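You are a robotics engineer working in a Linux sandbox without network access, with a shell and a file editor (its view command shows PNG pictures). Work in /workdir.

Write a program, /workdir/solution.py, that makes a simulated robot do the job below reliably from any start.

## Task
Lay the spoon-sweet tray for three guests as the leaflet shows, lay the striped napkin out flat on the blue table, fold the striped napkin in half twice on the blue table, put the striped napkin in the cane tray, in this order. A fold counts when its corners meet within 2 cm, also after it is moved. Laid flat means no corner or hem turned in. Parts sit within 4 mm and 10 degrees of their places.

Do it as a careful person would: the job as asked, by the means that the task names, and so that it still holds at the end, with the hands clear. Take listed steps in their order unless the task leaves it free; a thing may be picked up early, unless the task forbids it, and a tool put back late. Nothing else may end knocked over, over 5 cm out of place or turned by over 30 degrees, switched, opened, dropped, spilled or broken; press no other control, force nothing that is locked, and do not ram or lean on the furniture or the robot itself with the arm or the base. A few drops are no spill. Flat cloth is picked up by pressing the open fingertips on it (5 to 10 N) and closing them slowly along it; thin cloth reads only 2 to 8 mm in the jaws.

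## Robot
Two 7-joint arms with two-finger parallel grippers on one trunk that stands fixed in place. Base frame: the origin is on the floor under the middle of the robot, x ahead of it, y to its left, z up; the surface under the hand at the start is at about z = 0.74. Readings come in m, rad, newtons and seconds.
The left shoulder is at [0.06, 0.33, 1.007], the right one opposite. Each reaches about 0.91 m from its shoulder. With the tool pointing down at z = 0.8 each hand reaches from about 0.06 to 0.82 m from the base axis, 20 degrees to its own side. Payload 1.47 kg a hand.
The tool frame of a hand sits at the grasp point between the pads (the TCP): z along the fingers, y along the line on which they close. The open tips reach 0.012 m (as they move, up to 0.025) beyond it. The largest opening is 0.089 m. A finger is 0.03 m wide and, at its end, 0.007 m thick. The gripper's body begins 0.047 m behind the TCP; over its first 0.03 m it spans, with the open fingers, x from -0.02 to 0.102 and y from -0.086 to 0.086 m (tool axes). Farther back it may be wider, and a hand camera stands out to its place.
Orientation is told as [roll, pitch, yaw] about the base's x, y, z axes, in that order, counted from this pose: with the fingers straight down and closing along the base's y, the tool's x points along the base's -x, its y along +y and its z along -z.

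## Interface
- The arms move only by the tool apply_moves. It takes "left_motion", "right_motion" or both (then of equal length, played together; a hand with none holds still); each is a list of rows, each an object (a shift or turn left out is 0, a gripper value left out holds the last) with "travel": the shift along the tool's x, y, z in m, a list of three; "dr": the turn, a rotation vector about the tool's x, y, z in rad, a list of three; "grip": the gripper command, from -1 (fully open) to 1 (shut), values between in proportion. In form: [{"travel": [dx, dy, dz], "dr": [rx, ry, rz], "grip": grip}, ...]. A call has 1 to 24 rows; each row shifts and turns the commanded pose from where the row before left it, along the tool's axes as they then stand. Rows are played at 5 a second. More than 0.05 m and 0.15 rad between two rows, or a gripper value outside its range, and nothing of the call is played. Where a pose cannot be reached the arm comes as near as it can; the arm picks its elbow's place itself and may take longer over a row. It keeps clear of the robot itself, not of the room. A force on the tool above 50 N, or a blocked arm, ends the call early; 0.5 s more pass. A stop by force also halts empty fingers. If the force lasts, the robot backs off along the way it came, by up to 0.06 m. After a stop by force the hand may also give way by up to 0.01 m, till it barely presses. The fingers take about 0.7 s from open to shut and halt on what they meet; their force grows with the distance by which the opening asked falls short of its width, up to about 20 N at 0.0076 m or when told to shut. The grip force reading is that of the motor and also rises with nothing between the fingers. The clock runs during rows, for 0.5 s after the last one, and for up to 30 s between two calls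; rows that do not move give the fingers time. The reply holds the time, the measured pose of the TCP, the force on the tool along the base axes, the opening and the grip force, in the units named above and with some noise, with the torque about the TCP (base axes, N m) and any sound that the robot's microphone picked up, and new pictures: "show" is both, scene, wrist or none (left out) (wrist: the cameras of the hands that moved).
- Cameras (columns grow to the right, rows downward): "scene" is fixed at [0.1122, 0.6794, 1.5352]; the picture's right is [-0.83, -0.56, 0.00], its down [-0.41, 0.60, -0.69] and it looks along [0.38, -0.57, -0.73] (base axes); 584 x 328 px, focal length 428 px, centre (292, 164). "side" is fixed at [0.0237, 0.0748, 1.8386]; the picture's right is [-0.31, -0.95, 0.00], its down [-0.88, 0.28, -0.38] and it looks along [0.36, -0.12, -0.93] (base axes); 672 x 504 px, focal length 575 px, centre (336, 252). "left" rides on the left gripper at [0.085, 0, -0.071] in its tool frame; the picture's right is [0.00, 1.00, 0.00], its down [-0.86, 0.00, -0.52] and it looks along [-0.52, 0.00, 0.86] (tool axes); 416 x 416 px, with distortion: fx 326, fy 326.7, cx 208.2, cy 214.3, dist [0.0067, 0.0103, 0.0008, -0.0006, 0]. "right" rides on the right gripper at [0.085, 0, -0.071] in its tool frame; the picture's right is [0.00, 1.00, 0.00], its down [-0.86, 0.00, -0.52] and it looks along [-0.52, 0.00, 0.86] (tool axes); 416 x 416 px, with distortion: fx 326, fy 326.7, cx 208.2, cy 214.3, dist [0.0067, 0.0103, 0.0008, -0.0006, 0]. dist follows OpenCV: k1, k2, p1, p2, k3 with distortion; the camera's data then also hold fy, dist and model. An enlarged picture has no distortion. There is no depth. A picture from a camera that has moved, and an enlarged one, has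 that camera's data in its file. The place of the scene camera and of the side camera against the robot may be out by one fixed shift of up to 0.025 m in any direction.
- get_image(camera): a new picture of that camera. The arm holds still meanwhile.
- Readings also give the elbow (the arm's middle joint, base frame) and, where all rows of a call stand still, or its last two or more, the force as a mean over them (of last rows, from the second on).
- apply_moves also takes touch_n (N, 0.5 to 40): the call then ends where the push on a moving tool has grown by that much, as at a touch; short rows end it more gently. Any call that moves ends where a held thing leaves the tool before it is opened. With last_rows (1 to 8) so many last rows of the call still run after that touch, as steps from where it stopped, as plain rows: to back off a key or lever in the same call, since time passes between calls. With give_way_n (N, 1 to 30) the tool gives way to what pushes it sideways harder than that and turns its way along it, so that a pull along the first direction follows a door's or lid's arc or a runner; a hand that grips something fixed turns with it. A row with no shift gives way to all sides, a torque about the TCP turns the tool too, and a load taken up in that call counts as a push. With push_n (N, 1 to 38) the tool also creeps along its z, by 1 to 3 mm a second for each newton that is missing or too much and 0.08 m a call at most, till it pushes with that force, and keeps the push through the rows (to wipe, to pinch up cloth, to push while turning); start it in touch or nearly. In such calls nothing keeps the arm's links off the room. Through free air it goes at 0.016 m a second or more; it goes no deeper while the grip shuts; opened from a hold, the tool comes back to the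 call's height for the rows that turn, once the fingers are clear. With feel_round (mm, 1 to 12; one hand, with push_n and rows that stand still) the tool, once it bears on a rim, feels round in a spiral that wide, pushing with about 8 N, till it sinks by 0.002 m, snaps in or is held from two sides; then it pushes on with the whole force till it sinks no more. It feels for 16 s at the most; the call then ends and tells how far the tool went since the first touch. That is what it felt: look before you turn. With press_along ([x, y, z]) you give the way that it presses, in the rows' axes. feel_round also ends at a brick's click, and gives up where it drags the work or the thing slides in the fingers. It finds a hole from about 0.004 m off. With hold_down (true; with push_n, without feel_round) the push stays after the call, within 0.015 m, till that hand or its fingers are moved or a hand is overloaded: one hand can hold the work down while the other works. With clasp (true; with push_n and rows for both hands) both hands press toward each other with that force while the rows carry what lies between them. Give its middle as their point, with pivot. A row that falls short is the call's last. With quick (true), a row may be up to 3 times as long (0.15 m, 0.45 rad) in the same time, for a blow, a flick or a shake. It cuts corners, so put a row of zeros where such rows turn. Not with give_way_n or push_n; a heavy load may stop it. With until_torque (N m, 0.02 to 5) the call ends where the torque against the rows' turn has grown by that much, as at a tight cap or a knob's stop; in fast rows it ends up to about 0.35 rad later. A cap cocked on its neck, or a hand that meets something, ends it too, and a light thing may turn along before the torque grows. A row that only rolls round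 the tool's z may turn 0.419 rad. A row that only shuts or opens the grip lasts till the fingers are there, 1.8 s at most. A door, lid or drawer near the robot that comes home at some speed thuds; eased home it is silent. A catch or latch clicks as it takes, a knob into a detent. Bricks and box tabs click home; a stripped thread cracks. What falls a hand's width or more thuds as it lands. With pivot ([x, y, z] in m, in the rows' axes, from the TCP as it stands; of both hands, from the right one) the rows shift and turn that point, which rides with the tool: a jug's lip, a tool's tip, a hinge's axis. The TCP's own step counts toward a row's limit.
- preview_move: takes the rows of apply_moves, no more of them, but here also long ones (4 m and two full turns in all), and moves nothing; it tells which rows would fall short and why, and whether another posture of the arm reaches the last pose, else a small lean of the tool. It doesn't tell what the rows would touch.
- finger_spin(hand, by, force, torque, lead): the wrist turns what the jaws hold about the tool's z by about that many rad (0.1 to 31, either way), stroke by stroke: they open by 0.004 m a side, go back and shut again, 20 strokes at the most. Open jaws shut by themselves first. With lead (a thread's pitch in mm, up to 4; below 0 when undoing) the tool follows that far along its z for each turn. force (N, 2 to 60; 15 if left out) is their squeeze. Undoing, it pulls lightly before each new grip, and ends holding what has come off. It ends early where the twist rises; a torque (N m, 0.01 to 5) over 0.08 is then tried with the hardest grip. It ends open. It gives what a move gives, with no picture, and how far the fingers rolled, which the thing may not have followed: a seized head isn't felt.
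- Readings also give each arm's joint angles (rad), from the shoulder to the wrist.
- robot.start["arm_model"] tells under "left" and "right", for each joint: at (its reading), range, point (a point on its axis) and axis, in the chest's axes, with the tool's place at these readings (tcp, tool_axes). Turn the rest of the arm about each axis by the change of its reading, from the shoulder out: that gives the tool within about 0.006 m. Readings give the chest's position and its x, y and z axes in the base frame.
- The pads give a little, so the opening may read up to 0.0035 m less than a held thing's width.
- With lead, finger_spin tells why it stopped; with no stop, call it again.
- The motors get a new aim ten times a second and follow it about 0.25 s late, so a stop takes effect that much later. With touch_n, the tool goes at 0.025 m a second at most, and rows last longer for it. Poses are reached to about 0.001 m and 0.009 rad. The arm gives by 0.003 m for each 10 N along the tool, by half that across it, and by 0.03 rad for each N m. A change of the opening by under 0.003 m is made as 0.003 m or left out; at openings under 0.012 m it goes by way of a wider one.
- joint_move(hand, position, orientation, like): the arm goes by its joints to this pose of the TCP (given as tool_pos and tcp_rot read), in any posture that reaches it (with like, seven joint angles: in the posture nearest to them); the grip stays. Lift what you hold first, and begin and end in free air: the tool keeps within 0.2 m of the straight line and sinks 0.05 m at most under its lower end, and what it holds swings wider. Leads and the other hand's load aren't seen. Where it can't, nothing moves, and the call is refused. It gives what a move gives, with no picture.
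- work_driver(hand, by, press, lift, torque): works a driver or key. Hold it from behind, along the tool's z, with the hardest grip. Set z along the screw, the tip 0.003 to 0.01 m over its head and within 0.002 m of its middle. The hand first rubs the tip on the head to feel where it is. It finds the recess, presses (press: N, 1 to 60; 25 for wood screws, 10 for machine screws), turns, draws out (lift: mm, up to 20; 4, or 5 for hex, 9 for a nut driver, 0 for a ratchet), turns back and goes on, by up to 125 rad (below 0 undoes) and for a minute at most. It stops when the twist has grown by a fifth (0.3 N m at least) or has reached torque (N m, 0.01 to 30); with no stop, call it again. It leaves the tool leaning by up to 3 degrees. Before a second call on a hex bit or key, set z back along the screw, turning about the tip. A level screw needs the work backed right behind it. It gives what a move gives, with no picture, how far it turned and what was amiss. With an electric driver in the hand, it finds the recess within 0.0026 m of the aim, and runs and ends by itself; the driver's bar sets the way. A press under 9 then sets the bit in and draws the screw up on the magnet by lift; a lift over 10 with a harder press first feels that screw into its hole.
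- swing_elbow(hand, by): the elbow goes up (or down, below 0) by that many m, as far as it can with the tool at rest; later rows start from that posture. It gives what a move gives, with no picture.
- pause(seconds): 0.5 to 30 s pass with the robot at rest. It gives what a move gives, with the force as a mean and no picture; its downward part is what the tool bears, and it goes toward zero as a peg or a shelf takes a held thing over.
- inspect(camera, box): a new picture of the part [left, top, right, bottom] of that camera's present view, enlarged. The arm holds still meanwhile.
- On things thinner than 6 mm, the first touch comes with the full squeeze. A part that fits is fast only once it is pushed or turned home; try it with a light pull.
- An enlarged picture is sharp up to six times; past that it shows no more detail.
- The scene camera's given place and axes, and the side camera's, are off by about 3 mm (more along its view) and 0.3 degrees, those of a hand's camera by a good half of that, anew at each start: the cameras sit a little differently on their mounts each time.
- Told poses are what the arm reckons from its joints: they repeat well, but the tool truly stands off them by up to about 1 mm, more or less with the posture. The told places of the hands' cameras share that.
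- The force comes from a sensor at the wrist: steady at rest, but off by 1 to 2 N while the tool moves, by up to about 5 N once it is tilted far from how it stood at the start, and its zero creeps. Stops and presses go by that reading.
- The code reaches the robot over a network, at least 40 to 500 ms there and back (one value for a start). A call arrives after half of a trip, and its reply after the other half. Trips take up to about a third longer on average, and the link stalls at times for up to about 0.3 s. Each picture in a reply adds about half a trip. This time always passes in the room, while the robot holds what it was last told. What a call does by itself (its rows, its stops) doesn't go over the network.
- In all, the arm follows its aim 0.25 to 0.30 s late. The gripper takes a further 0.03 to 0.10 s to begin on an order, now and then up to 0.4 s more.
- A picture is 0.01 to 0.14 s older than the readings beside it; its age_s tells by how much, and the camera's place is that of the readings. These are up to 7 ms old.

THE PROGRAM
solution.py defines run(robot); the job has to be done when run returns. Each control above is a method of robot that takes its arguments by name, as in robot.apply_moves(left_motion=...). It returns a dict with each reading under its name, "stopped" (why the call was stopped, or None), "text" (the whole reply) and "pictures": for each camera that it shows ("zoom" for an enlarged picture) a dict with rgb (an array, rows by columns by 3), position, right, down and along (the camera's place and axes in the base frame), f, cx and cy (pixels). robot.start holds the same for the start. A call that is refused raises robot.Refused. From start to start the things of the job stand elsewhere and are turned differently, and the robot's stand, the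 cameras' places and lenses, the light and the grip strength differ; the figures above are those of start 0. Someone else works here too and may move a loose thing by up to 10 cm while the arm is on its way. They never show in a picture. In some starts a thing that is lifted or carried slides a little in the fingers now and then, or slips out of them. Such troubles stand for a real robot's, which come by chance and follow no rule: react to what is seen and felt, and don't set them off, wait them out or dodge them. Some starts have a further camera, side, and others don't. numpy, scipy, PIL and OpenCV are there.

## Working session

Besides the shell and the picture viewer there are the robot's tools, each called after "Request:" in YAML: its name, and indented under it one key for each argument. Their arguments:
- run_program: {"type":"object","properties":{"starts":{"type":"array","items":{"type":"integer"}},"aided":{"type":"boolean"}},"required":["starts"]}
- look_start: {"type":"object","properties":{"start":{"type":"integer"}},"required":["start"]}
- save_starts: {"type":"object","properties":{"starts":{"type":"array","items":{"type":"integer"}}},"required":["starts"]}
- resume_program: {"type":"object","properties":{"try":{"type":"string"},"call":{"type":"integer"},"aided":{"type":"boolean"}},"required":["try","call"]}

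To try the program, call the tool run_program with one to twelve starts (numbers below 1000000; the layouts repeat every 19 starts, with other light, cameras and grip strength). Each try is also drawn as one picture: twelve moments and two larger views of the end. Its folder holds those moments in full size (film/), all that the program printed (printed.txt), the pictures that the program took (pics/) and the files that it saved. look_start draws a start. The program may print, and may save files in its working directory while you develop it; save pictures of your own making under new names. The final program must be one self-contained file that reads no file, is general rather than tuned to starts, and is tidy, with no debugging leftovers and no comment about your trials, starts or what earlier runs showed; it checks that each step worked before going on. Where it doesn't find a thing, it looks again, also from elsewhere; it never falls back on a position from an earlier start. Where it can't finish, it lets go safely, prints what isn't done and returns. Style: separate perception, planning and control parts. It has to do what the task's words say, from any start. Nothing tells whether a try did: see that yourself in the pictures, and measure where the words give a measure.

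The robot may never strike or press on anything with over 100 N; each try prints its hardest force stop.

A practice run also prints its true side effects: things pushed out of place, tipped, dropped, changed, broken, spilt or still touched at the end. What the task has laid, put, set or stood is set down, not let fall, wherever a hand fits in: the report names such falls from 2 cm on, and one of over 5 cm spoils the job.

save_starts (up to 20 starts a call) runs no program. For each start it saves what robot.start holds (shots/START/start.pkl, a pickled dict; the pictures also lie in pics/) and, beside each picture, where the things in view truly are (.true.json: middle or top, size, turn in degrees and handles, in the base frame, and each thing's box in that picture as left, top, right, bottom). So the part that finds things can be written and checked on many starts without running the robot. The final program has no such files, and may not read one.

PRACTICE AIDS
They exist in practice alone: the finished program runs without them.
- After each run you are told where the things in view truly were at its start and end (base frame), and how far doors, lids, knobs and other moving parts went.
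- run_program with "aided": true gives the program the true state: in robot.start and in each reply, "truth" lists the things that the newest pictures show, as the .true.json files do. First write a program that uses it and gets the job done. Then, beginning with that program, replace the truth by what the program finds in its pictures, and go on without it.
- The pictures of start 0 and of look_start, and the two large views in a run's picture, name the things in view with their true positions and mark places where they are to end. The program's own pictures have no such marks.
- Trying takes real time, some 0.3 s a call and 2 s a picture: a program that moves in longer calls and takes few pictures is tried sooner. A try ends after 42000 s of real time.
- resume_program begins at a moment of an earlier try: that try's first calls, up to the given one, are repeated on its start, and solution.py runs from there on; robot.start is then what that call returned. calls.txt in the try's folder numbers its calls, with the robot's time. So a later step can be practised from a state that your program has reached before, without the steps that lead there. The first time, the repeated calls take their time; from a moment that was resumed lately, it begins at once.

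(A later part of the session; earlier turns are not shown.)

```bash
cd /workdir && cat dev/p2_perception.py
```

```text
# ======================================================================================
# Perception
# ======================================================================================

BRIGHTNESS = np.array([1.0, 1.0, 1.0]) / 3
WARMTH = np.array([1.0, 0.0, -1.0])


class View:
    """A hand camera's picture in log colours, with the table's colour as zero."""

    def __init__(self, picture, hand, tool, opening, mount):
        self.picture, self.hand, self.tool = picture, hand, tool
        self.remount(mount)
        rgb = np.log(picture["rgb"].astype(np.float32) + 8)
        self.clear = np.ones(rgb.shape[:2], np.uint8)
        for side in (-1, 1):
            self.hide(tool.p + finger_corners(opening, side) @ tool.R.T)
        blue = (rgb[..., 2] - rgb[..., 0] > 0.15) & (rgb[..., 1] - rgb[..., 0] > 0.1) & (self.clear > 0)
        table = np.median(rgb[blue], 0) if blue.sum() > 300 else np.median(rgb[..., 1]) + np.array([-0.4, 0, 0.07])
        self.colour = (rgb - table).astype(np.float32)

    def remount(self, mount):
        """Corrects the told camera place by a shift and a turn in the camera's own axes."""
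        told = np.array([self.picture[axis] for axis in ("right", "down", "along")]).T
        self.eye = np.array(self.picture["position"]) + told @ mount[:3]
        self.axes = told @ rotation(mount[3:])

    def project(self, points):
        """Pixel columns and rows of points; far outside the picture for points behind the camera."""
        p = self.picture
        local = (np.asarray(points, float) - self.eye) @ self.axes
        depth = np.maximum(local[..., 2], 1e-3)
        x, y = local[..., 0] / depth, local[..., 1] / depth
        k1, k2, p1, p2, _ = p.get("dist", np.zeros(5))
        r2 = np.minimum(x * x + y * y, 1.5)
        gain = 1 + k1 * r2 + k2 * r2 * r2
        x, y = x * gain + 2 * p1 * x * y + p2 * (r2 + 2 * x * x), y * gain + p1 * (r2 + 2 * y * y) + 2 * p2 * x * y
        uv = np.stack([p["cx"] + p["f"] * x, p["cy"] + p.get("fy", p["f"]) * y], -1) - 0.5
        return np.where(local[..., 2:] > 1e-3, np.clip(uv, -5000, 5000), -5000)

    def hide(self, corners):
        """Marks the part of the picture that a body with these corners covers."""
        corners = corners[(corners - self.eye) @ self.axes[:, 2] > 0.01]
        if len(corners) > 2:
            cv2.fillConvexPoly(self.clear, cv2.convexHull(self.project(corners).round().astype(np.int32)), 0)

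    def without(self, things):
        """The same view with all that these things cover hidden."""
        view = copy.copy(self)
        view.clear = self.clear.copy()
        for thing in things:
            view.hide(thing.corners(0.002))
        return view

    def sees(self, points):
        """The share of these points that is in sight."""
        return self.sample(np.reshape(points, (1, -1, 3)))[1].mean()

    def sample(self, points):
        """Colours at a two-dimensional array of points, and where they are in sight."""
        uv = self.project(points).astype(np.float32)
        colour = cv2.remap(self.colour, uv, None, cv2.INTER_LINEAR, borderMode=cv2.BORDER_REPLICATE)
        return colour, cv2.remap(self.clear, uv, None, cv2.INTER_NEAREST) > 0


def finger_corners(opening, side):
    tip = tip_length(opening)
    return np.array([[x, side * (opening / 2 + y), tip - z] for x in (-0.017, 0.017)
                     for y, z in ((-0.001, -0.002), (0.009, -0.002), (-0.001, 0.045), (0.03, 0.045))])


@dataclass
class Edge:
    """A level edge of a thing, in the thing's frame. `contrast` weighs the colours so that they rise outward.
    An edge that tops a `wall` is sharp only where that wall faces away from the camera."""
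    points: np.ndarray
    normals: np.ndarray
    contrast: np.ndarray
    height: float
    wall: bool = False


def rings(circles, contrast, height, count=32):
    normals = heading(np.arange(count) * 2 * np.pi / count).T
    return Edge(np.vstack([np.array([x, y]) + r * normals for x, y, r in circles]),
                np.tile(normals, (len(circles), 1)), np.array(contrast), height)


def frames(centres, half, contrast, height, spacing, wall=False):
    points, normals = [], []
    for centre, axis, side in itertools.product(centres, (0, 1), (-1, 1)):
        normal = side * np.eye(2)[axis]
        count = max(2, round(2 * half[1 - axis] / spacing))
        for along in np.linspace(-1, 1, count + 2)[1:-1] * half[1 - axis]:
            points.append(np.array(centre) + normal * half[axis] + np.eye(2)[1 - axis] * along)
            normals.append(normal)
    return Edge(np.array(points), np.array(normals), np.array(contrast), height, wall)


@dataclass
class Kind:
    """What one kind of thing looks like, and the room it takes: a box with rounded corners."""
    name: str
    half: tuple
    radius: float
    height: float
    warmth: tuple = (0.0, 0.0)
    least_match: float = 0.5
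    period: float = 0.0
    edges: list = field(default_factory=list)


@dataclass(eq=False)
class Thing:
    kind: Kind
    xy: np.ndarray
    yaw: float = 0.0
    lift: float = 0.0
    score: float = 0.0

    def outward(self, points):
        """Points of the thing's frame in the base frame."""
        return self.xy + np.asarray(points) @ turn2(self.yaw).T

    def inward(self, points):
        return (np.asarray(points)[..., :2] - self.xy) @ turn2(self.yaw)

    def gap(self, points):
        """Level distance of points from the thing; below zero inside it."""
        over = np.abs(self.inward(points)) - self.kind.half
        return np.linalg.norm(np.maximum(over, 0), axis=-1) + np.minimum(over.max(-1), 0) - self.kind.radius

    def corners(self, margin=0.0):
        around = heading(np.arange(0.5, 12) * np.pi / 6).T
        outline = self.outward(np.sign(around) * self.kind.half + around * (self.kind.radius + margin))
        return np.vstack([lifted(outline, self.lift + h) for h in (0.0, self.kind.height + margin)])


CORK_TOP, POCKET_FLOOR, RACK_TOP = 0.016, 0.008, 0.042
POCKETS = {"jar": [(0.1, 0.0359)],
           "glass": [(x, 0.0359) for x in (0.025, -0.04, -0.105)],
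           "dish": [(x, -0.0341) for x in (0.025, -0.04, -0.105)]}
POCKET_RADIUS = {"jar": 0.0258, "glass": 0.0211, "dish": 0.0191}
SLOTS = [(-0.024, 0.0), (0.0, 0.0), (0.024, 0.0)]
RACK_AT = np.array([0.0991, -0.0357])
LIGHTER, COOLER = np.array([0.5, 0.5, 0.0]), np.array([-0.7, 0.0, 0.7])

TRAY = Kind("serving tray", (0.145, 0.075), 0.0, 0.022, (0.5, 3.0), 0.3, 2 * np.pi,
            [rings([(*xy, POCKET_RADIUS[name]) for name in POCKETS for xy in POCKETS[name]], LIGHTER, CORK_TOP, count=20),
             frames([(0, 0)], (0.1446, 0.0747), (-0.4, 0.0, 1.0), 0.0208, 0.008, wall=True),
             frames([RACK_AT], (0.0357, 0.0107), (0.0, -1.0, 0.15), RACK_TOP - 0.0004, 0.004),
             frames(RACK_AT + SLOTS, (0.0051, 0.0025), LIGHTER, RACK_TOP, 0.003)])
JAR = Kind("jar", (0, 0), 0.0245, 0.068, (0.7, 3.0), 0.3, 0.0, [rings([(0, 0, 0.0225)], (-0.9, 0.0, 0.1), 0.0675)])
GLASS = Kind("glass", (0, 0), 0.024, 0.075, (-0.25, 0.4), 0.2, 0.0,
             [rings([(0, 0, 0.0218)], -LIGHTER, 0.075), rings([(0, 0, 0.0239)], LIGHTER, 0.075)])
DISH = Kind("dish", (0, 0), 0.029, 0.032, (0.22, 0.95), 0.4, 0.0, [rings([(0, 0, 0.0263)], (-0.9, -0.3, 0.5), 0.0313)])
BLOCK = Kind("fork block", (0.042, 0.022), 0.0, 0.034, (0.6, 3.0), 0.35, np.pi,
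             [frames([(0, 0)], (0.042, 0.022), COOLER, 0.0074, 0.003)])
BASKET = Kind("cane tray", (0.095, 0.095), 0.0, 0.022, (0.35, 3.0), 0.5, np.pi / 2,
              [frames([(0, 0)], (0.095, 0.095), COOLER, 0.022, 0.008, wall=True)])
LEAFLET = Kind("leaflet", (0.1, 0.21), 0.0, 0.0, (0.25, 3.0), 0.25, 2 * np.pi,
               [Edge(np.array([(-0.1, y) for y in np.linspace(-0.205, 0.205, 60)]), np.tile((-1.0, 0.0), (60, 1)),
                     np.array([-0.2, -0.4, -0.4]), 0.002)])
RACK = Kind("rack", (0.036, 0.0105), 0.0, RACK_TOP, period=np.pi,
            edges=[frames([(0, 0)], (0.0357, 0.0107), (0.0, -1.0, 0.15), RACK_TOP - 0.0004, 0.004),
                   frames(SLOTS, (0.0051, 0.0025), LIGHTER, RACK_TOP, 0.003)])
POCKET = {name: Kind("pocket", (0, 0), radius, CORK_TOP, edges=[rings([(0, 0, radius)], LIGHTER, CORK_TOP)])
          for name, radius in POCKET_RADIUS.items()}
FORK = Kind("fork", (0.0, 0.004), 0.0055, 0.104)
FORK_FOOT_IN_BLOCK, FORK_FOOT_IN_RACK = 0.008, 0.016
PART_COUNTS = ((JAR, 1), (DISH, 3), (GLASS, 3))


class Grid:
    """Square cells over a part of the table; rows run along x."""

    def __init__(self, low, high, cell):
        self.low, self.cell = np.array(low, float), cell
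        self.shape = tuple(np.ceil((np.array(high) - low) / cell).astype(int))
        self.xy = self.low + np.moveaxis(np.indices(self.shape), 0, -1) * cell

    @staticmethod
    def around(xy, reach, cell):
        return Grid(np.array(xy) - reach, np.array(xy) + reach, cell)

    def read(self, layer, points):
        index = np.clip(np.round((np.asarray(points)[..., :2] - self.low) / self.cell).astype(int), 0, np.array(self.shape) - 1)
        return layer[index[..., 0], index[..., 1]]


def edge_field(views, grid, edge):
    """The direction of an edge's colour step at each cell, as the mean over the views that see the cell."""
    total, count = np.zeros(grid.shape + (2,), np.float32), np.zeros(grid.shape, np.float32)
    for view in views:
        colour, seen = view.sample(lifted(grid.xy, edge.height))
        shade = (colour @ edge.contrast).astype(np.float32)
        step = np.stack([cv2.Sobel(shade, -1, 0, 1), cv2.Sobel(shade, -1, 1, 0)], -1) / 4
        seen = cv2.erode(seen.astype(np.uint8), None)
        total += step * (seen / np.sqrt((step ** 2).sum(-1) + 0.12 ** 2))[..., None]
        count += seen
    return total / np.maximum(count, 1)[..., None]


def colour_field(views, grid, height, test):
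    """At each cell, the share of the views seeing it in which its colour passes a test."""
    total, count = np.zeros(grid.shape, np.float32), np.zeros(grid.shape, np.float32)
    for view in views:
        colour, seen = view.sample(lifted(grid.xy, height))
        total += seen * test(colour)
        count += seen
    return total / np.maximum(count, 1)


def gather(layer, offsets, weights, cell):
    """At each cell, the weighted mean of a layer at these offsets from it."""
    cells = np.round(offsets / cell).astype(int)
    middle = np.abs(cells).max()
    kernel = np.zeros((2 * middle + 1,) * 2, np.float32)
    np.add.at(kernel, tuple(cells.T + middle), weights / len(cells))
    return cv2.filter2D(layer, -1, kernel, borderType=cv2.BORDER_CONSTANT)


def find(views, kind, grid, table, count=1, yaws=None, taken=()):
    """The places on the table, best first, where a kind's edges and colour match and no `taken` thing stands."""
    edges = kind.edges[:2]
    if yaws is None:
        yaws = np.arange(0, max(kind.period, 1e-6), 1.5 * grid.cell / (np.hypot(*kind.half) + kind.radius))
    fields = [edge_field(views, grid, edge) for edge in edges]
    top = colour_field(views, grid, kind.height, lambda c: (c @ WARMTH > kind.warmth[0]) & (c @ WARMTH < kind.warmth[1]))
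    spots = np.mgrid[-1:1:7j, -1:1:7j].reshape(2, -1).T * (0.7 * np.array(kind.half) + 0.55 * kind.radius)
    best, best_yaw = np.zeros(grid.shape), np.zeros(grid.shape)
    for yaw in yaws:
        turn = turn2(yaw)
        score = sum(gather(steps[..., axis], edge.points @ turn.T, edge.normals @ turn[axis], grid.cell)
                    for edge, steps in zip(edges, fields) for axis in (0, 1)) / len(edges)
        score *= gather(top, spots @ turn.T, 1.0, grid.cell)
        best_yaw[score > best] = yaw
        best = np.maximum(best, score)
    best[table.gap(grid.xy) > 0.005] = 0
    found = []
    while len(found) < count:
        for thing in (*taken, *found[-1:]):
            best[thing.gap(grid.xy) < 0.7 * (min(kind.half) + kind.radius)] = 0
        cell = np.unravel_index(best.argmax(), grid.shape)
        if best[cell] < kind.least_match:
            break
        found.append(fit(views, Thing(kind, grid.xy[cell], best_yaw[cell])))
        found[-1].match = best[cell]
    return found


def sight_edges(view, thing, reach):
    """Looks for the thing's edges within reach of where they should be.
    Gives the model's points, normals and heights, the rays on which they were found, and how many are in sight."""
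    offsets = np.linspace(-reach, reach, 33)
    pixel = dist(view.eye, lifted(thing.xy, thing.lift + thing.kind.height)) / view.picture["f"]
    blur = max(0.6 * pixel / (offsets[1] - offsets[0]), 0.7)
    columns, in_sight = [], 0
    for edge in thing.kind.edges:
        points, normals = thing.outward(edge.points), edge.normals @ turn2(thing.yaw).T
        line = lifted(points[:, None] + offsets[:, None] * normals[:, None], thing.lift + edge.height)
        colour, seen = view.sample(line)
        seen = seen.all(1) & ~(edge.wall & (((view.eye[:2] - points) * normals).sum(1) > 0))
        step = ndimage.gaussian_filter1d(colour @ edge.contrast, blur, axis=1, order=1, mode="nearest")
        peak, rows = step.argmax(1), np.arange(len(points))
        good = seen & (peak > 0) & (peak < len(offsets) - 1) & (step[rows, peak] * blur > 0.015)
        rays = (line[rows, peak] - view.eye) @ view.axes
        columns.append([a[good] for a in (edge.points, edge.normals, np.full(len(points), edge.height), rays)])
        in_sight += seen.sum()
    return [np.concatenate(parts) for parts in zip(*columns)], in_sight


def misfit(view, sighting, thing):
    """How far the sighted edges lie outside the thing's, in pixels."""
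    points, normals, heights, rays = sighting
    rays = rays @ view.axes.T
    rays = rays * ((TABLE_Z + thing.lift + heights - view.eye[2]) / rays[:, 2])[:, None]
    off = ((thing.inward(view.eye + rays) - points) * normals).sum(1)
    return off * view.picture["f"] / np.linalg.norm(rays, axis=1)


FREE, UNTURNED = (20, 20, 2), (300, 300, 1000)
MOUNT_TRUST = (400, 400, 400, 200, 200, 200)


def fit(views, guess, reaches=(0.006, 0.003, 0.002), trust=FREE, mount=None):
    """Moves a thing onto its edges in the views; its score is the share of the edge points in sight that agree.
    `trust` weighs the guess's x, y and yaw. With `mount`, the camera's correction is fitted too, in place."""
    def placed(x):
        return Thing(guess.kind, guess.xy + x[:2], guess.yaw + x[2] * (guess.kind.period > 0), guess.lift)

    def residuals(x):
        if mount is not None:
            mount[:] = x[3:]
            for view in views:
                view.remount(mount)
        return np.concatenate([misfit(view, s, placed(x)) for view, (s, _) in zip(views, sightings)] + [x * prior])

    x = np.concatenate([np.zeros(3), [] if mount is None else mount])
    prior = np.array(trust + MOUNT_TRUST)[:len(x)]
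    for reach in reaches:
        sightings = [sight_edges(view, placed(x), reach) for view in views]
        x = optimize.least_squares(residuals, x, loss="cauchy", f_scale=max(0.6, 200 * reach), x_scale=1 / prior).x
    thing = placed(x)
    agreeing = (np.abs(residuals(x)[:-len(x)]) < 1.5).sum()
    thing.score = agreeing / max(sum(n for _, n in sightings), min(40, 0.4 * sum(len(e.points) for e in guess.kind.edges)))
    return thing


def is_table(colour):
    return (np.abs(colour @ WARMTH) < 0.22) & (np.abs(colour @ [-0.5, 1.0, -0.5]) < 0.12)


def find_table(views, grid):
    """The table top, as the box around the largest patch of its colour."""
    blue = ndimage.binary_opening(colour_field(views, grid, 0.0, is_table) > 0.7, iterations=3)
    labels, _ = ndimage.label(blue)
    patch = grid.xy[labels == np.argmax(np.bincount(labels[blue]))]
    centre, size, angle = cv2.minAreaRect(patch.astype(np.float32))
    return Thing(Kind("table", np.array(size) / 2, 0.0, 0.0), np.array(centre), np.radians(angle))


class Scene:
    """What is known about the things on the table."""
    AREA = (0.12, -0.74), (1.0, 0.82)

    def __init__(self):
        self.table = self.tray = self.block = self.basket = self.leaflet = self.napkin = None
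        self.loose, self.seated = [], []
        self.forks_in_block, self.forks_in_rack = list(SLOTS), []

    def seat(self, kind, place):
        return Thing(kind, self.tray.outward(place), self.tray.yaw, POCKET_FLOOR)

    def rack(self):
        return Thing(RACK, self.tray.outward(RACK_AT), self.tray.yaw)

    def block_fork(self, slot):
        return Thing(FORK, self.block.outward(slot), self.block.yaw, FORK_FOOT_IN_BLOCK)

    def rack_fork(self, slot):
        return Thing(FORK, self.tray.outward(RACK_AT + slot), self.tray.yaw, FORK_FOOT_IN_RACK)

    def standing(self):
        """The things that stand on the table itself."""
        return [thing for thing in (self.tray, self.basket, self.leaflet, self.block, *self.loose) if thing]

    def upright(self):
        """The parts that can hide something of the tray or the fork block."""
        return (self.loose + [self.seat(*seat) for seat in self.seated]
                + [self.block_fork(slot) for slot in self.forks_in_block if self.block]
                + [self.rack_fork(slot) for slot in self.forks_in_rack])

    def solids(self):
        """All that a hand has to keep clear of."""
        solids = self.upright() + [thing for thing in (self.tray, self.block, self.basket) if thing]
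        if self.tray:
            solids.append(self.rack())
        if self.leaflet:
            solids += [Thing(Kind("leaflet", (0.1 - 0.015 * step, 0.215), 0.0, 0.046 * (step + 1)),
                             self.leaflet.outward((0.015 * step, 0)), self.leaflet.yaw) for step in range(6)]
        return solids

    def survey(self, views):
        """Finds all things anew in views from high up. Tells whether nothing is missing."""
        def best(kind, cell, count=1, yaws=None):
            return find(views, kind, Grid(*self.AREA, cell), self.table, count, yaws, self.standing())

        self.table = find_table(views, Grid(*self.AREA, 0.004))
        known, self.loose = (self.tray, self.basket, self.leaflet, self.block), []
        self.tray = self.block = self.basket = self.leaflet = None
        near = None if known[0] is None else known[0].yaw + np.arange(-1, 1, 0.03)
        self.tray = (best(TRAY, 0.003, yaws=near) or known[:1])[0]
        self.basket = (best(BASKET, 0.003) or known[1:2])[0]
        self.leaflet = (best(LEAFLET, 0.004, yaws=np.arange(-0.8, 0.8, 0.025)) or known[2:3])[0]
        near = None if known[3] is None else known[3].yaw + np.arange(-1.5, 1.5, 0.06)
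        self.block = (best(BLOCK, 0.002, yaws=near) or known[3:])[0]
        for kind, count in PART_COUNTS:
            self.loose += best(kind, 0.0015, count - sum(seat[0] is kind for seat in self.seated))
        cloth = Cloth(views, Grid(*self.AREA, 0.002), self)
        self.napkin = cloth.centre if cloth.found else self.napkin
        return all((self.tray, self.basket, self.block, cloth.found)) and len(self.loose) + len(self.seated) == 7

    def refresh(self, view, thing, held=()):
        """Brings a thing up to date from a close view, also if it was moved. Tells whether it was found."""
        views = [view.without([other for other in (*self.upright(), *held) if other is not thing])]
        found = fit(views, thing, (0.009, 0.004, 0.002))
        if found.score < 0.7:
            yaws = thing.yaw + np.arange(-0.8, 0.8, 0.03) if thing.kind.period else None
            grid = Grid.around(thing.xy, 0.15 + np.hypot(*thing.kind.half), 0.003 if thing.kind.half[0] > 0.05 else 0.0015)
            others = [other for other in self.standing() if other is not thing]
            found = max([found, *find(views, thing.kind, grid, self.table, 1, yaws, others)], key=lambda t: t.score)
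        note('   refresh', thing.kind.name, found.xy, found.xy - thing.xy, found.yaw - thing.yaw, found.score)
        if found.score >= 0.5:
            thing.xy, thing.yaw = found.xy, found.yaw
        return found.score >= 0.5

    def align_tray(self, view, landmark, held):
        """Shifts the tray by what a view shows of one of its pockets or its rack. Tells whether that was seen."""
        found = fit([view.without([*self.upright(), held])], landmark, (0.006, 0.003, 0.0015), UNTURNED)
        note('   align', (found.xy - landmark.xy) * 1000, found.score)
        if found.score >= 0.65:
            self.tray.xy = self.tray.xy + found.xy - landmark.xy
        return found.score >= 0.65
```

```bash
cd /workdir && cat dev/cs.sh; for s in 152 155 156 157; do dev/cs.sh runs/026_start$s | cut -c1-170; done; cat dev/t5.py dev/snaps.py
```

```text
for d in "$@"; do echo "== $d"; grep -v "^  #\|refresh\|^survey\|^SNAP hang\|^RIM\|^EDGE\|^TUG" $d/log.txt | sed "s/'left'/L/;s/'right'/R/;s/SNAP view/V/;s/share //" | awk '/^V|^FOLD|^VARIANT/{printf "\n%s ", $0; next} {printf "| %s ", $0}' | cut -c1-${W:-210}; echo; done
== runs/026_start152

VARIANT {'along': False, 'tilt': (0.7, 0.0), 'watch': True} | mount right [ 0.3045  1.1986 -1.4753  3.4616  0.3871  0.0679] 0.9971 | SITE [ 0.412 -0.308] 0.25 
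V 48 0.35 mis [133, 119, 41] T 0.32 [55, 151, 103, 174, 200, 150] z [1 1 1 2] | PINCH {R: 0.0019} 0.0193 
V 59 0.43 mis [173, 95, 143] T 0.41 [129, 174, 171, 229, 269, 102] z [11  1  1  2] | PINCH {R: 0.0024, L: 0.0019} 0.0099 | TRACE short | TRACE short | TRACE short | SPAN 
V 84 0.74 mis [83, 61, 136] T 0.7 [160, 188, 225, 272, 288, 301] z [ 1 27  6  1] | PINCH {R: 0.0019, L: 0.0019} 0.012 | TRACE short | TRACE short | TRACE short | SPAN 0.2
V 105 1.01 mis [32, 130, 135] T 0.97 [270, 266, 267, 264, 376, 378] z [2 3 5 1] | PINCH {R: 0.0019, L: 0.0019} 0.0172 | SPAN 0.2544 0.2553 -0.2424 
V 123 1.01 mis [37, 137, 141] T 0.96 [272, 261, 274, 277, 387, 380] z [4 2 3 1] | PINCH {R: 0.0019, L: 0.0019} 0.0237 | SPAN 0.261 0.2558 -0.0092 
V 144 1.01 mis [34, 138, 140] T 0.96 [275, 276, 273, 268, 388, 384] z [2 2 2 1] | PINCH {R: 0.0019, L: 0.0024} 0.017 | SPAN 0.2612 0.2543 -0.2051 
V 165 1.02 mis [36, 141, 143] T 0.97 [275, 265, 275, 279, 390, 384] z [4 4 3 1] | PINCH {R: 0.0024, L: 0.0019} 0.0199 | SPAN 0.2656 0.2559 -0.1078 
V 186 1.01 mis [35, 139, 141] T 0.96 [274, 277, 273, 266, 388, 383] z [2 4 2 1] | PINCH {R: 0.0024, L: 0.0019} 0.017 | SPAN 0.2622 0.2541 -0.2756 
V 207 1.02 mis [36, 140, 143] T 0.97 [276, 265, 275, 278, 390, 383] z [4 4 3 1] | PINCH {R: 0.0024, L: 0.0024} 0.0214 | TRACE short | SPAN 0.2641 0.2552 -0.2161 
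V 229 1.01 mis [34, 139, 142] T 0.96 [274, 279, 274, 266, 389, 384] z [2 4 2 1] | PINCH {R: 0.0019, L: 0.0024} 0.0171 | SPAN 0.2622 0.2552 -0.0345 
V 250 1.01 mis [40, 140, 144] T 0.96 [276, 265, 274, 280, 390, 383] z [4 4 2 1] | PINCH {R: 0.0024, L: 0.0024} 0.0213 | TRACE short | SPAN 0.2649 0.255 -0.1054 
V 272 1.02 mis [32, 139, 143] T 0.97 [274, 278, 274, 267, 389, 384] z [2 4 3 1] | PINCH {R: 0.0019, L: 0.0024} 0.0171 | SPAN 0.2639 0.2553 0.2073 
V 293 1.00 mis [40, 139, 144] T 0.95 [275, 263, 272, 279, 386, 384] z [3 3 2 1] | PINCH {R: 0.0019, L: 0.0024} 0.0211 | TRACE short | SPAN 0.2648 0.2551 0.11 
V 315 1.00 mis [44, 139, 143] T 0.95 [274, 279, 273, 264, 385, 385] z [2 4 5 1] | PINCH {R: 0.0019, L: 0.0019} 0.0173 | SPAN 0.2644 0.256 0.3155 | TROUBLE the napkin does

== runs/026_start155

VARIANT {'along': True, 'tilt': (0.7, 0.7), 'watch': True} | mount right [-2.015   0.174   1.9544  3.3996 -0.6877  0.2042] 0.9829 | SITE [ 0.484 -0.14 ] 0.3 
V 71 0.33 mis [138, 125, 45] T 0.31 [51, 166, 121, 162, 213, 138] z [1 0 1 4] | PINCH {R: 0.0025} 0.0053 
V 83 0.46 mis [166, 92, 91] T 0.43 [52, 208, 189, 219, 258, 180] z [13  1  1  3] | PINCH {R: 0.0025, L: 0.0025} 0.0163 | SPAN 0.1332 0.1564 1.0411 
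V 104 0.75 mis [68, 105, 128] T 0.71 [198, 247, 215, 227, 317, 312] z [7 1 1 1] | PINCH {R: 0.002, L: 0.002} 0.0208 | SPAN 0.1568 0.1699 1.1567 
V 125 0.76 mis [68, 117, 118] T 0.71 [240, 245, 178, 183, 267, 324] z [11  3  1  1] | PINCH {R: 0.0035, L: 0.0027} 0.0457 | SPAN 0.1682 0.1998 1.4256 
V 146 0.79 mis [76, 115, 118] T 0.74 [233, 242, 210, 142, 300, 276] z [10  1  1  1] | PINCH {R: 0.008, L: 0.0065} 0.0208 | SPAN 0.1727 0.1964 1.3071 
V 164 0.93 mis [33, 120, 123] T 0.87 [246, 251, 230, 233, 331, 347] z [1 1 1 1] | PINCH {R: 0.002, L: 0.0025} 0.0494 | SPAN 0.1623 0.1705 1.5958 
V 183 0.88 mis [44, 109, 123] T 0.83 [239, 203, 254, 237, 347, 312] z [1 1 1 1] | PINCH {R: 0.0015, L: 0.006} 0.0201 | SPAN 0.142 0.1729 1.398 
V 202 0.85 mis [70, 98, 131] T 0.79 [222, 198, 240, 208, 320, 294] z [7 1 3 1] | PINCH {R: 0.0025, L: 0.0075} 0.0412 | SPAN 0.1512 0.1705 1.8665 
V 223 0.87 mis [45, 99, 128] T 0.81 [235, 224, 235, 207, 306, 331] z [4 1 1 1] | PINCH {R: 0.0025, L: 0.0085} 0.0332 | SPAN 0.1432 0.1594 1.6809 
V 244 0.81 mis [53, 96, 118] T 0.76 [229, 221, 240, 206, 311, 322] z [8 1 1 1] | PINCH {R: 0.0025, L: 0.0095} 0.0228 | TRACE short | TRACE short | TRACE short | SPAN 0.13
V 267 0.81 mis [70, 98, 131] T 0.76 [231, 221, 239, 187, 296, 325] z [3 1 1 1] | PINCH {R: 0.0025, L: 0.0032} 0.0066 | TRACE short | TRACE short | TRACE short | SPAN 0.11
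V 291 0.77 mis [88, 95, 119] T 0.72 [225, 218, 227, 175, 275, 321] z [3 1 3 1] | PINCH {R: 0.0032, L: 0.002} 0.0203 | SPAN 0.143 0.1635 1.8492 
V 310 0.82 mis [43, 97, 120] T 0.77 [239, 216, 197, 184, 270, 318] z [5 1 1 0] | PINCH {R: 0.002, L: 0.002} 0.0381 | SPAN 0.1481 0.1559 1.9587 
V 329 0.86 mis [43, 114, 115] T 0.8 [240, 245, 207, 192, 290, 331] z [6 1 1 1] | PINCH {R: 0.0095, L: 0.002} 0.0208 | SPAN 0.1654 0.1888 1.6902 | TROUBLE the napkin does 

== runs/026_start156

VARIANT {'along': True, 'tilt': (0.7, 0.7), 'watch': True} | mount right [-2.094   1.4762  0.9432  1.4369 -3.219  -0.5935] 0.9941 | SITE [ 0.544 -0.28 ] 0.65 
V 49 0.31 mis [136, 135, 40] T 0.3 [56, 160, 90, 175, 197, 163] z [2 1 1 1] | PINCH {R: 0.002} 0.015 
V 60 0.34 mis [196, 82, 106] T 0.33 [139, 148, 133, 194, 272, 59] z [10  0  1  1] | PINCH {R: 0.0024} 0.0197 
V 71 0.36 mis [220, 86, 130] T 0.35 [153, 148, 118, 217, 281, 64] z [10  0  1  1] | PINCH {R: 0.0033} 0.0202 
V 82 0.32 mis [178, 100, 46] T 0.32 [116, 109, 102, 157, 223, 59] z [17  0 -1  1] | PINCH {R: 0.0015} 0.0171 
V 93 0.37 mis [249, 114, 164] T 0.37 [148, 196, 133, 205, 297, 68] z [11  0  1  1] | PINCH {R: 0.0, L: 0.002} 0.0202 | SETBACK the jaws missed it 
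V 112 0.38 mis [239, 107, 139] T 0.37 [153, 194, 135, 208, 290, 68] z [4 0 1 1] | PINCH {R: 0.0035} 0.0166 
V 123 0.29 mis [216, 121, 110] T 0.33 [154, 140, 125, 216, 224, 67] z [  2   0 -91   2] | PINCH {R: 0.0035} 0.0178 
V 137 0.40 mis [160, 101, 101] T 0.38 [159, 150, 129, 199, 274, 41] z [1 0 1 1] | PINCH {R: 0.0, L: 0.0048} 0.007 | SETBACK the jaws missed it 
V 156 0.40 mis [169, 101, 101] T 0.39 [161, 144, 124, 201, 267, 41] z [3 0 1 1] | PINCH {R: 0.004} 0.0166 
V 167 0.38 mis [158, 104, 69] T 0.4 [162, 139, 114, 208, 253, 48] z [  8   1 -37   1] | PINCH {R: 0.0015} 0.006 
V 178 0.43 mis [169, 98, 165] T 0.41 [157, 201, 158, 207, 303, 56] z [3 0 2 1] | PINCH {R: 0.0029} -0.057 
V 192 0.34 mis [186, 68, 102] T 0.35 [156, 186, 141, 185, 286, 48] z [  3   0 -46   1] | PINCH {R: 0.0029} 0.0212 
V 206 0.43 mis [197, 96, 185] T 0.42 [161, 212, 171, 204, 323, 49] z [5 0 5 1] | PINCH {R: 0.0024, L: 0.0035} 0.0071 | SPAN 0.164 0.1948 1.8436 
V 230 0.86 mis [56, 115, 123] T 0.81 [248, 246, 148, 217, 333, 257] z [6 9 1 1] | PINCH {R: 0.0024, L: 0.002} 0.0213 | SPAN 0.1738 0.1995 -0.1074 | TROUBLE the napkin doe

== runs/026_start157

VARIANT {'along': True, 'tilt': (0.7, 0.7), 'watch': True} | mount right [0.7576 0.8174 2.6279 0.6109 0.7971 0.0083] 0.9732 | SITE [ 0.448 -0.24 ] 0.5 
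V 48 0.34 mis [132, 126, 56] T 0.31 [32, 187, 107, 186, 216, 168] z [1 1 1 1] | PINCH {R: 0.0032} 0.0229 
V 63 0.34 mis [217, 82, 128] T 0.33 [27, 226, 84, 240, 251, 213] z [ 1  1  1 11] | PINCH {R: 0.0085, L: 0.0015} 0.0091 | SPAN 0.1644 0.2005 -0.131 
V 82 0.51 mis [149, 149, 156] T 0.48 [257, 259, 213, 231, 292, 48] z [1 1 1 5] | PINCH {R: 0.0095, L: 0.002} 0.0034 | SPAN 0.1753 0.1998 0.6992 
V 101 0.76 mis [80, 123, 127] T 0.72 [258, 267, 219, 133, 336, 256] z [5 1 1 2] | PINCH {R: 0.0075, L: 0.0025} 0.0166 | SPAN 0.173 0.198 2.1797 
V 123 1.01 mis [20, 128, 133] T 0.95 [262, 264, 265, 256, 359, 381] z [1 1 6 1] | SETBACK it was moved 
V 130 1.01 mis [20, 128, 133] T 0.95 [262, 264, 265, 256, 359, 381] z [1 1 6 1] | PINCH {R: 0.002, L: 0.0092} 0.0116 | TRACE short | TRACE short | TRACE short | TRACE sho
V 155 0.87 mis [84, 129, 133] T 0.83 [265, 271, 181, 265, 318, 372] z [1 1 5 1] | PINCH {R: 0.0025, L: 0.0025} 0.0194 | SPAN 0.1792 0.1983 2.5416 
V 178 1.03 mis [10, 135, 135] T 0.97 [270, 268, 262, 273, 376, 383] z [1 1 5 1] | FLAT 
FOLD Line(0.447 -0.241 y0.52 s0.252 h0.100 t0.0) Line(0.396 -0.226 y1.02 s0.249 h0.008 t0.7) 0.011 | PINCH {R: 0.002, L: 0.002} 0.011 | TRACE short | TRACE short | TRACE 
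V 195 0.53 mis [137, 7, 140] T 0.51 [273, 10, 264, 1, 264, 273] z [1 3 7 2] 
FOLD Line(0.430 -0.164 y-0.60 s0.127 h0.100 t0.0) Line(0.446 -0.157 y-0.10 s0.124 h0.008 t-0.5) 0.0137 | PINCH {R: 0.0025, L: 0.0035} 0.0137 
V 210 0.27 mis [136, 134, 5] T 0.26 [9, 9, 11, 3, 9, 12] z [ 2  5 11  1] 

# offline: Cloth on SNAP pictures: t5.py cols size run:names
import sys,re,time; sys.path.insert(0,'/workdir/dev')
from lib import *
def scene_of(d):
    f=d+'/scene.pk'; S=Scene()
    if os.path.exists(f): S.__dict__.update(pickle.load(open(f,'rb')))
    else:
        S.survey([load(p) for p in sorted(glob.glob(d+'/c*.pkl'))[:10]]); pickle.dump(S.__dict__,open(f,'wb'))
    return S
def draw(v,c,truth,label,size,marks=()):
    g=Grid.around(c.centre if c.found else c.grid.xy.mean((0,1)),0.19,0.19*2/size)
    o=cv2.remap(v.picture['rgb'],v.project(lifted(g.xy,0.001)).astype(np.float32),None,cv2.INTER_LINEAR)[size-1::-1,size-1::-1].copy()
    def px(p): q=size-1-(np.array(p[:2])-g.low)/g.cell; return (int(round(q[1])),int(round(q[0])))
    if c.found:
        for t in c.tips(): cv2.line(o,px(t.xy),px(t.xy+0.012*t.outward),(255,255,255),1); cv2.putText(o,'%.1f %.2f'%(t.turn,t.likeness),px(t.xy+0.02*t.outward+[0,0.03]),0,0.36,(255,255,255),1)
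        label+=' s%.2f m%.0f%s'%(c.share,1000*min(c.misshape(s) for s in ((.27,.27),(.27,.135),(.135,.135))),'' if c.whole else ' CUT')
    if truth:
        for i,p in enumerate(truth['own_corners']): cv2.circle(o,px(p),3,(255,255,0),1); cv2.putText(o,'%d'%i,px(np.add(p[:2],[-0.012,0])),0,0.36,(255,255,0),1)
        label+=' T%.2f'%truth['lies_open']
    for P in marks: cv2.polylines(o,[np.array([px(p) for p in P])],False,(0,255,0),1)
    cv2.putText(o,label,(3,13),0,0.4,(255,255,255),1)
    return o
if __name__=='__main__':
    cols,size=int(sys.argv[1]),int(sys.argv[2]); T=[]
    for a in sys.argv[3:]:
        pat,names=a.split(':')
        for d in sorted(glob.glob(f'/workdir/runs/{pat}'),key=lambda s:int(s.split('start')[-1])):
            S=scene_of(d); S.basket=None if 0 else S.basket
            for nm,n in [l.split()[1:3] for l in open(d+'/log.txt') if l.startswith('SNAP') and re.fullmatch(names,l.split()[1])]:
                v=load(f'{d}/c{int(n):03d}.pkl'); t=[t for t in v.truth if t['name']=='striped napkin'][0]
                k=[t for t in v.truth if t['name']=='cane tray']
                if k: S.basket.xy=np.array((k[0].get('top') or k[0]['centre'])[:2])
                t0=time.time(); c=Cloth([v],Grid.around(t['centre'][:2],0.28,0.001),S); T.append(draw(v,c,t,d.split('start')[-1]+' '+nm,size)); t1=time.time()-t0
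    print(t1); montage(T,cols)
# snaps.py cols size run:name[,name] ...   name may end in ! for the raw picture; top views otherwise
import sys,re; sys.path.insert(0,'/workdir/dev')
from lib import *
from n3 import draw
cols,size=int(sys.argv[1]),int(sys.argv[2]); T=[]
for a in sys.argv[3:]:
    pat,names=a.split(':')
    for d in sorted(glob.glob(f'/workdir/runs/{pat}'),key=lambda s:int(s.split('start')[-1].split('_')[0])):
        S=[l.split()[1:3] for l in open(d+'/log.txt') if l.startswith('SNAP')]
        for name in names.split(','):
            for nm,n in [s for s in S if re.fullmatch(name.rstrip('!'),s[0])] if not name.rstrip('!').isdigit() else [('',name.rstrip('!'))]:
                v=load(f'{d}/c{int(n):03d}.pkl'); t=[t for t in v.truth or [] if t['name']=='striped napkin']; lab=d.split('start')[-1]+' '+nm+' #'+n
                if name.endswith('!'):
                    o=cv2.resize(v.picture['rgb'],(size,size),interpolation=cv2.INTER_AREA); cv2.putText(o,lab,(3,13),0,0.42,(255,255,0),1)
                    for i,p in enumerate(t[0]['own_corners'] if t else []): cv2.circle(o,tuple((v.project(p)*size/416).astype(int).tolist()),3,(0,255,0),1)
                else:
                    ax=v.axes[:,2]; c=v.eye[:2]+ax[:2]*(TABLE_Z-v.eye[2])/ax[2]; r=min(0.2,0.62*(v.eye[2]-TABLE_Z))
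                    if t and r==0.2: c=t[0]['centre'][:2]
                    o=draw(v,Grid.around(c,r,r/200),[],t[0] if t else None,lab,size)
                T.append(o)
montage(T,min(cols,len(T)))
```

```bash
cd /workdir && OMP_NUM_THREADS=1 python3 dev/t5.py 7 250 '026_start152:view' '026_start155:view' && cp v/a.png v/b.png && OMP_NUM_THREADS=1 python3 dev/t5.py 7 250 '026_start156:view' '026_start157:view'
```

```text
0.17420387268066406
0.1298520565032959
```

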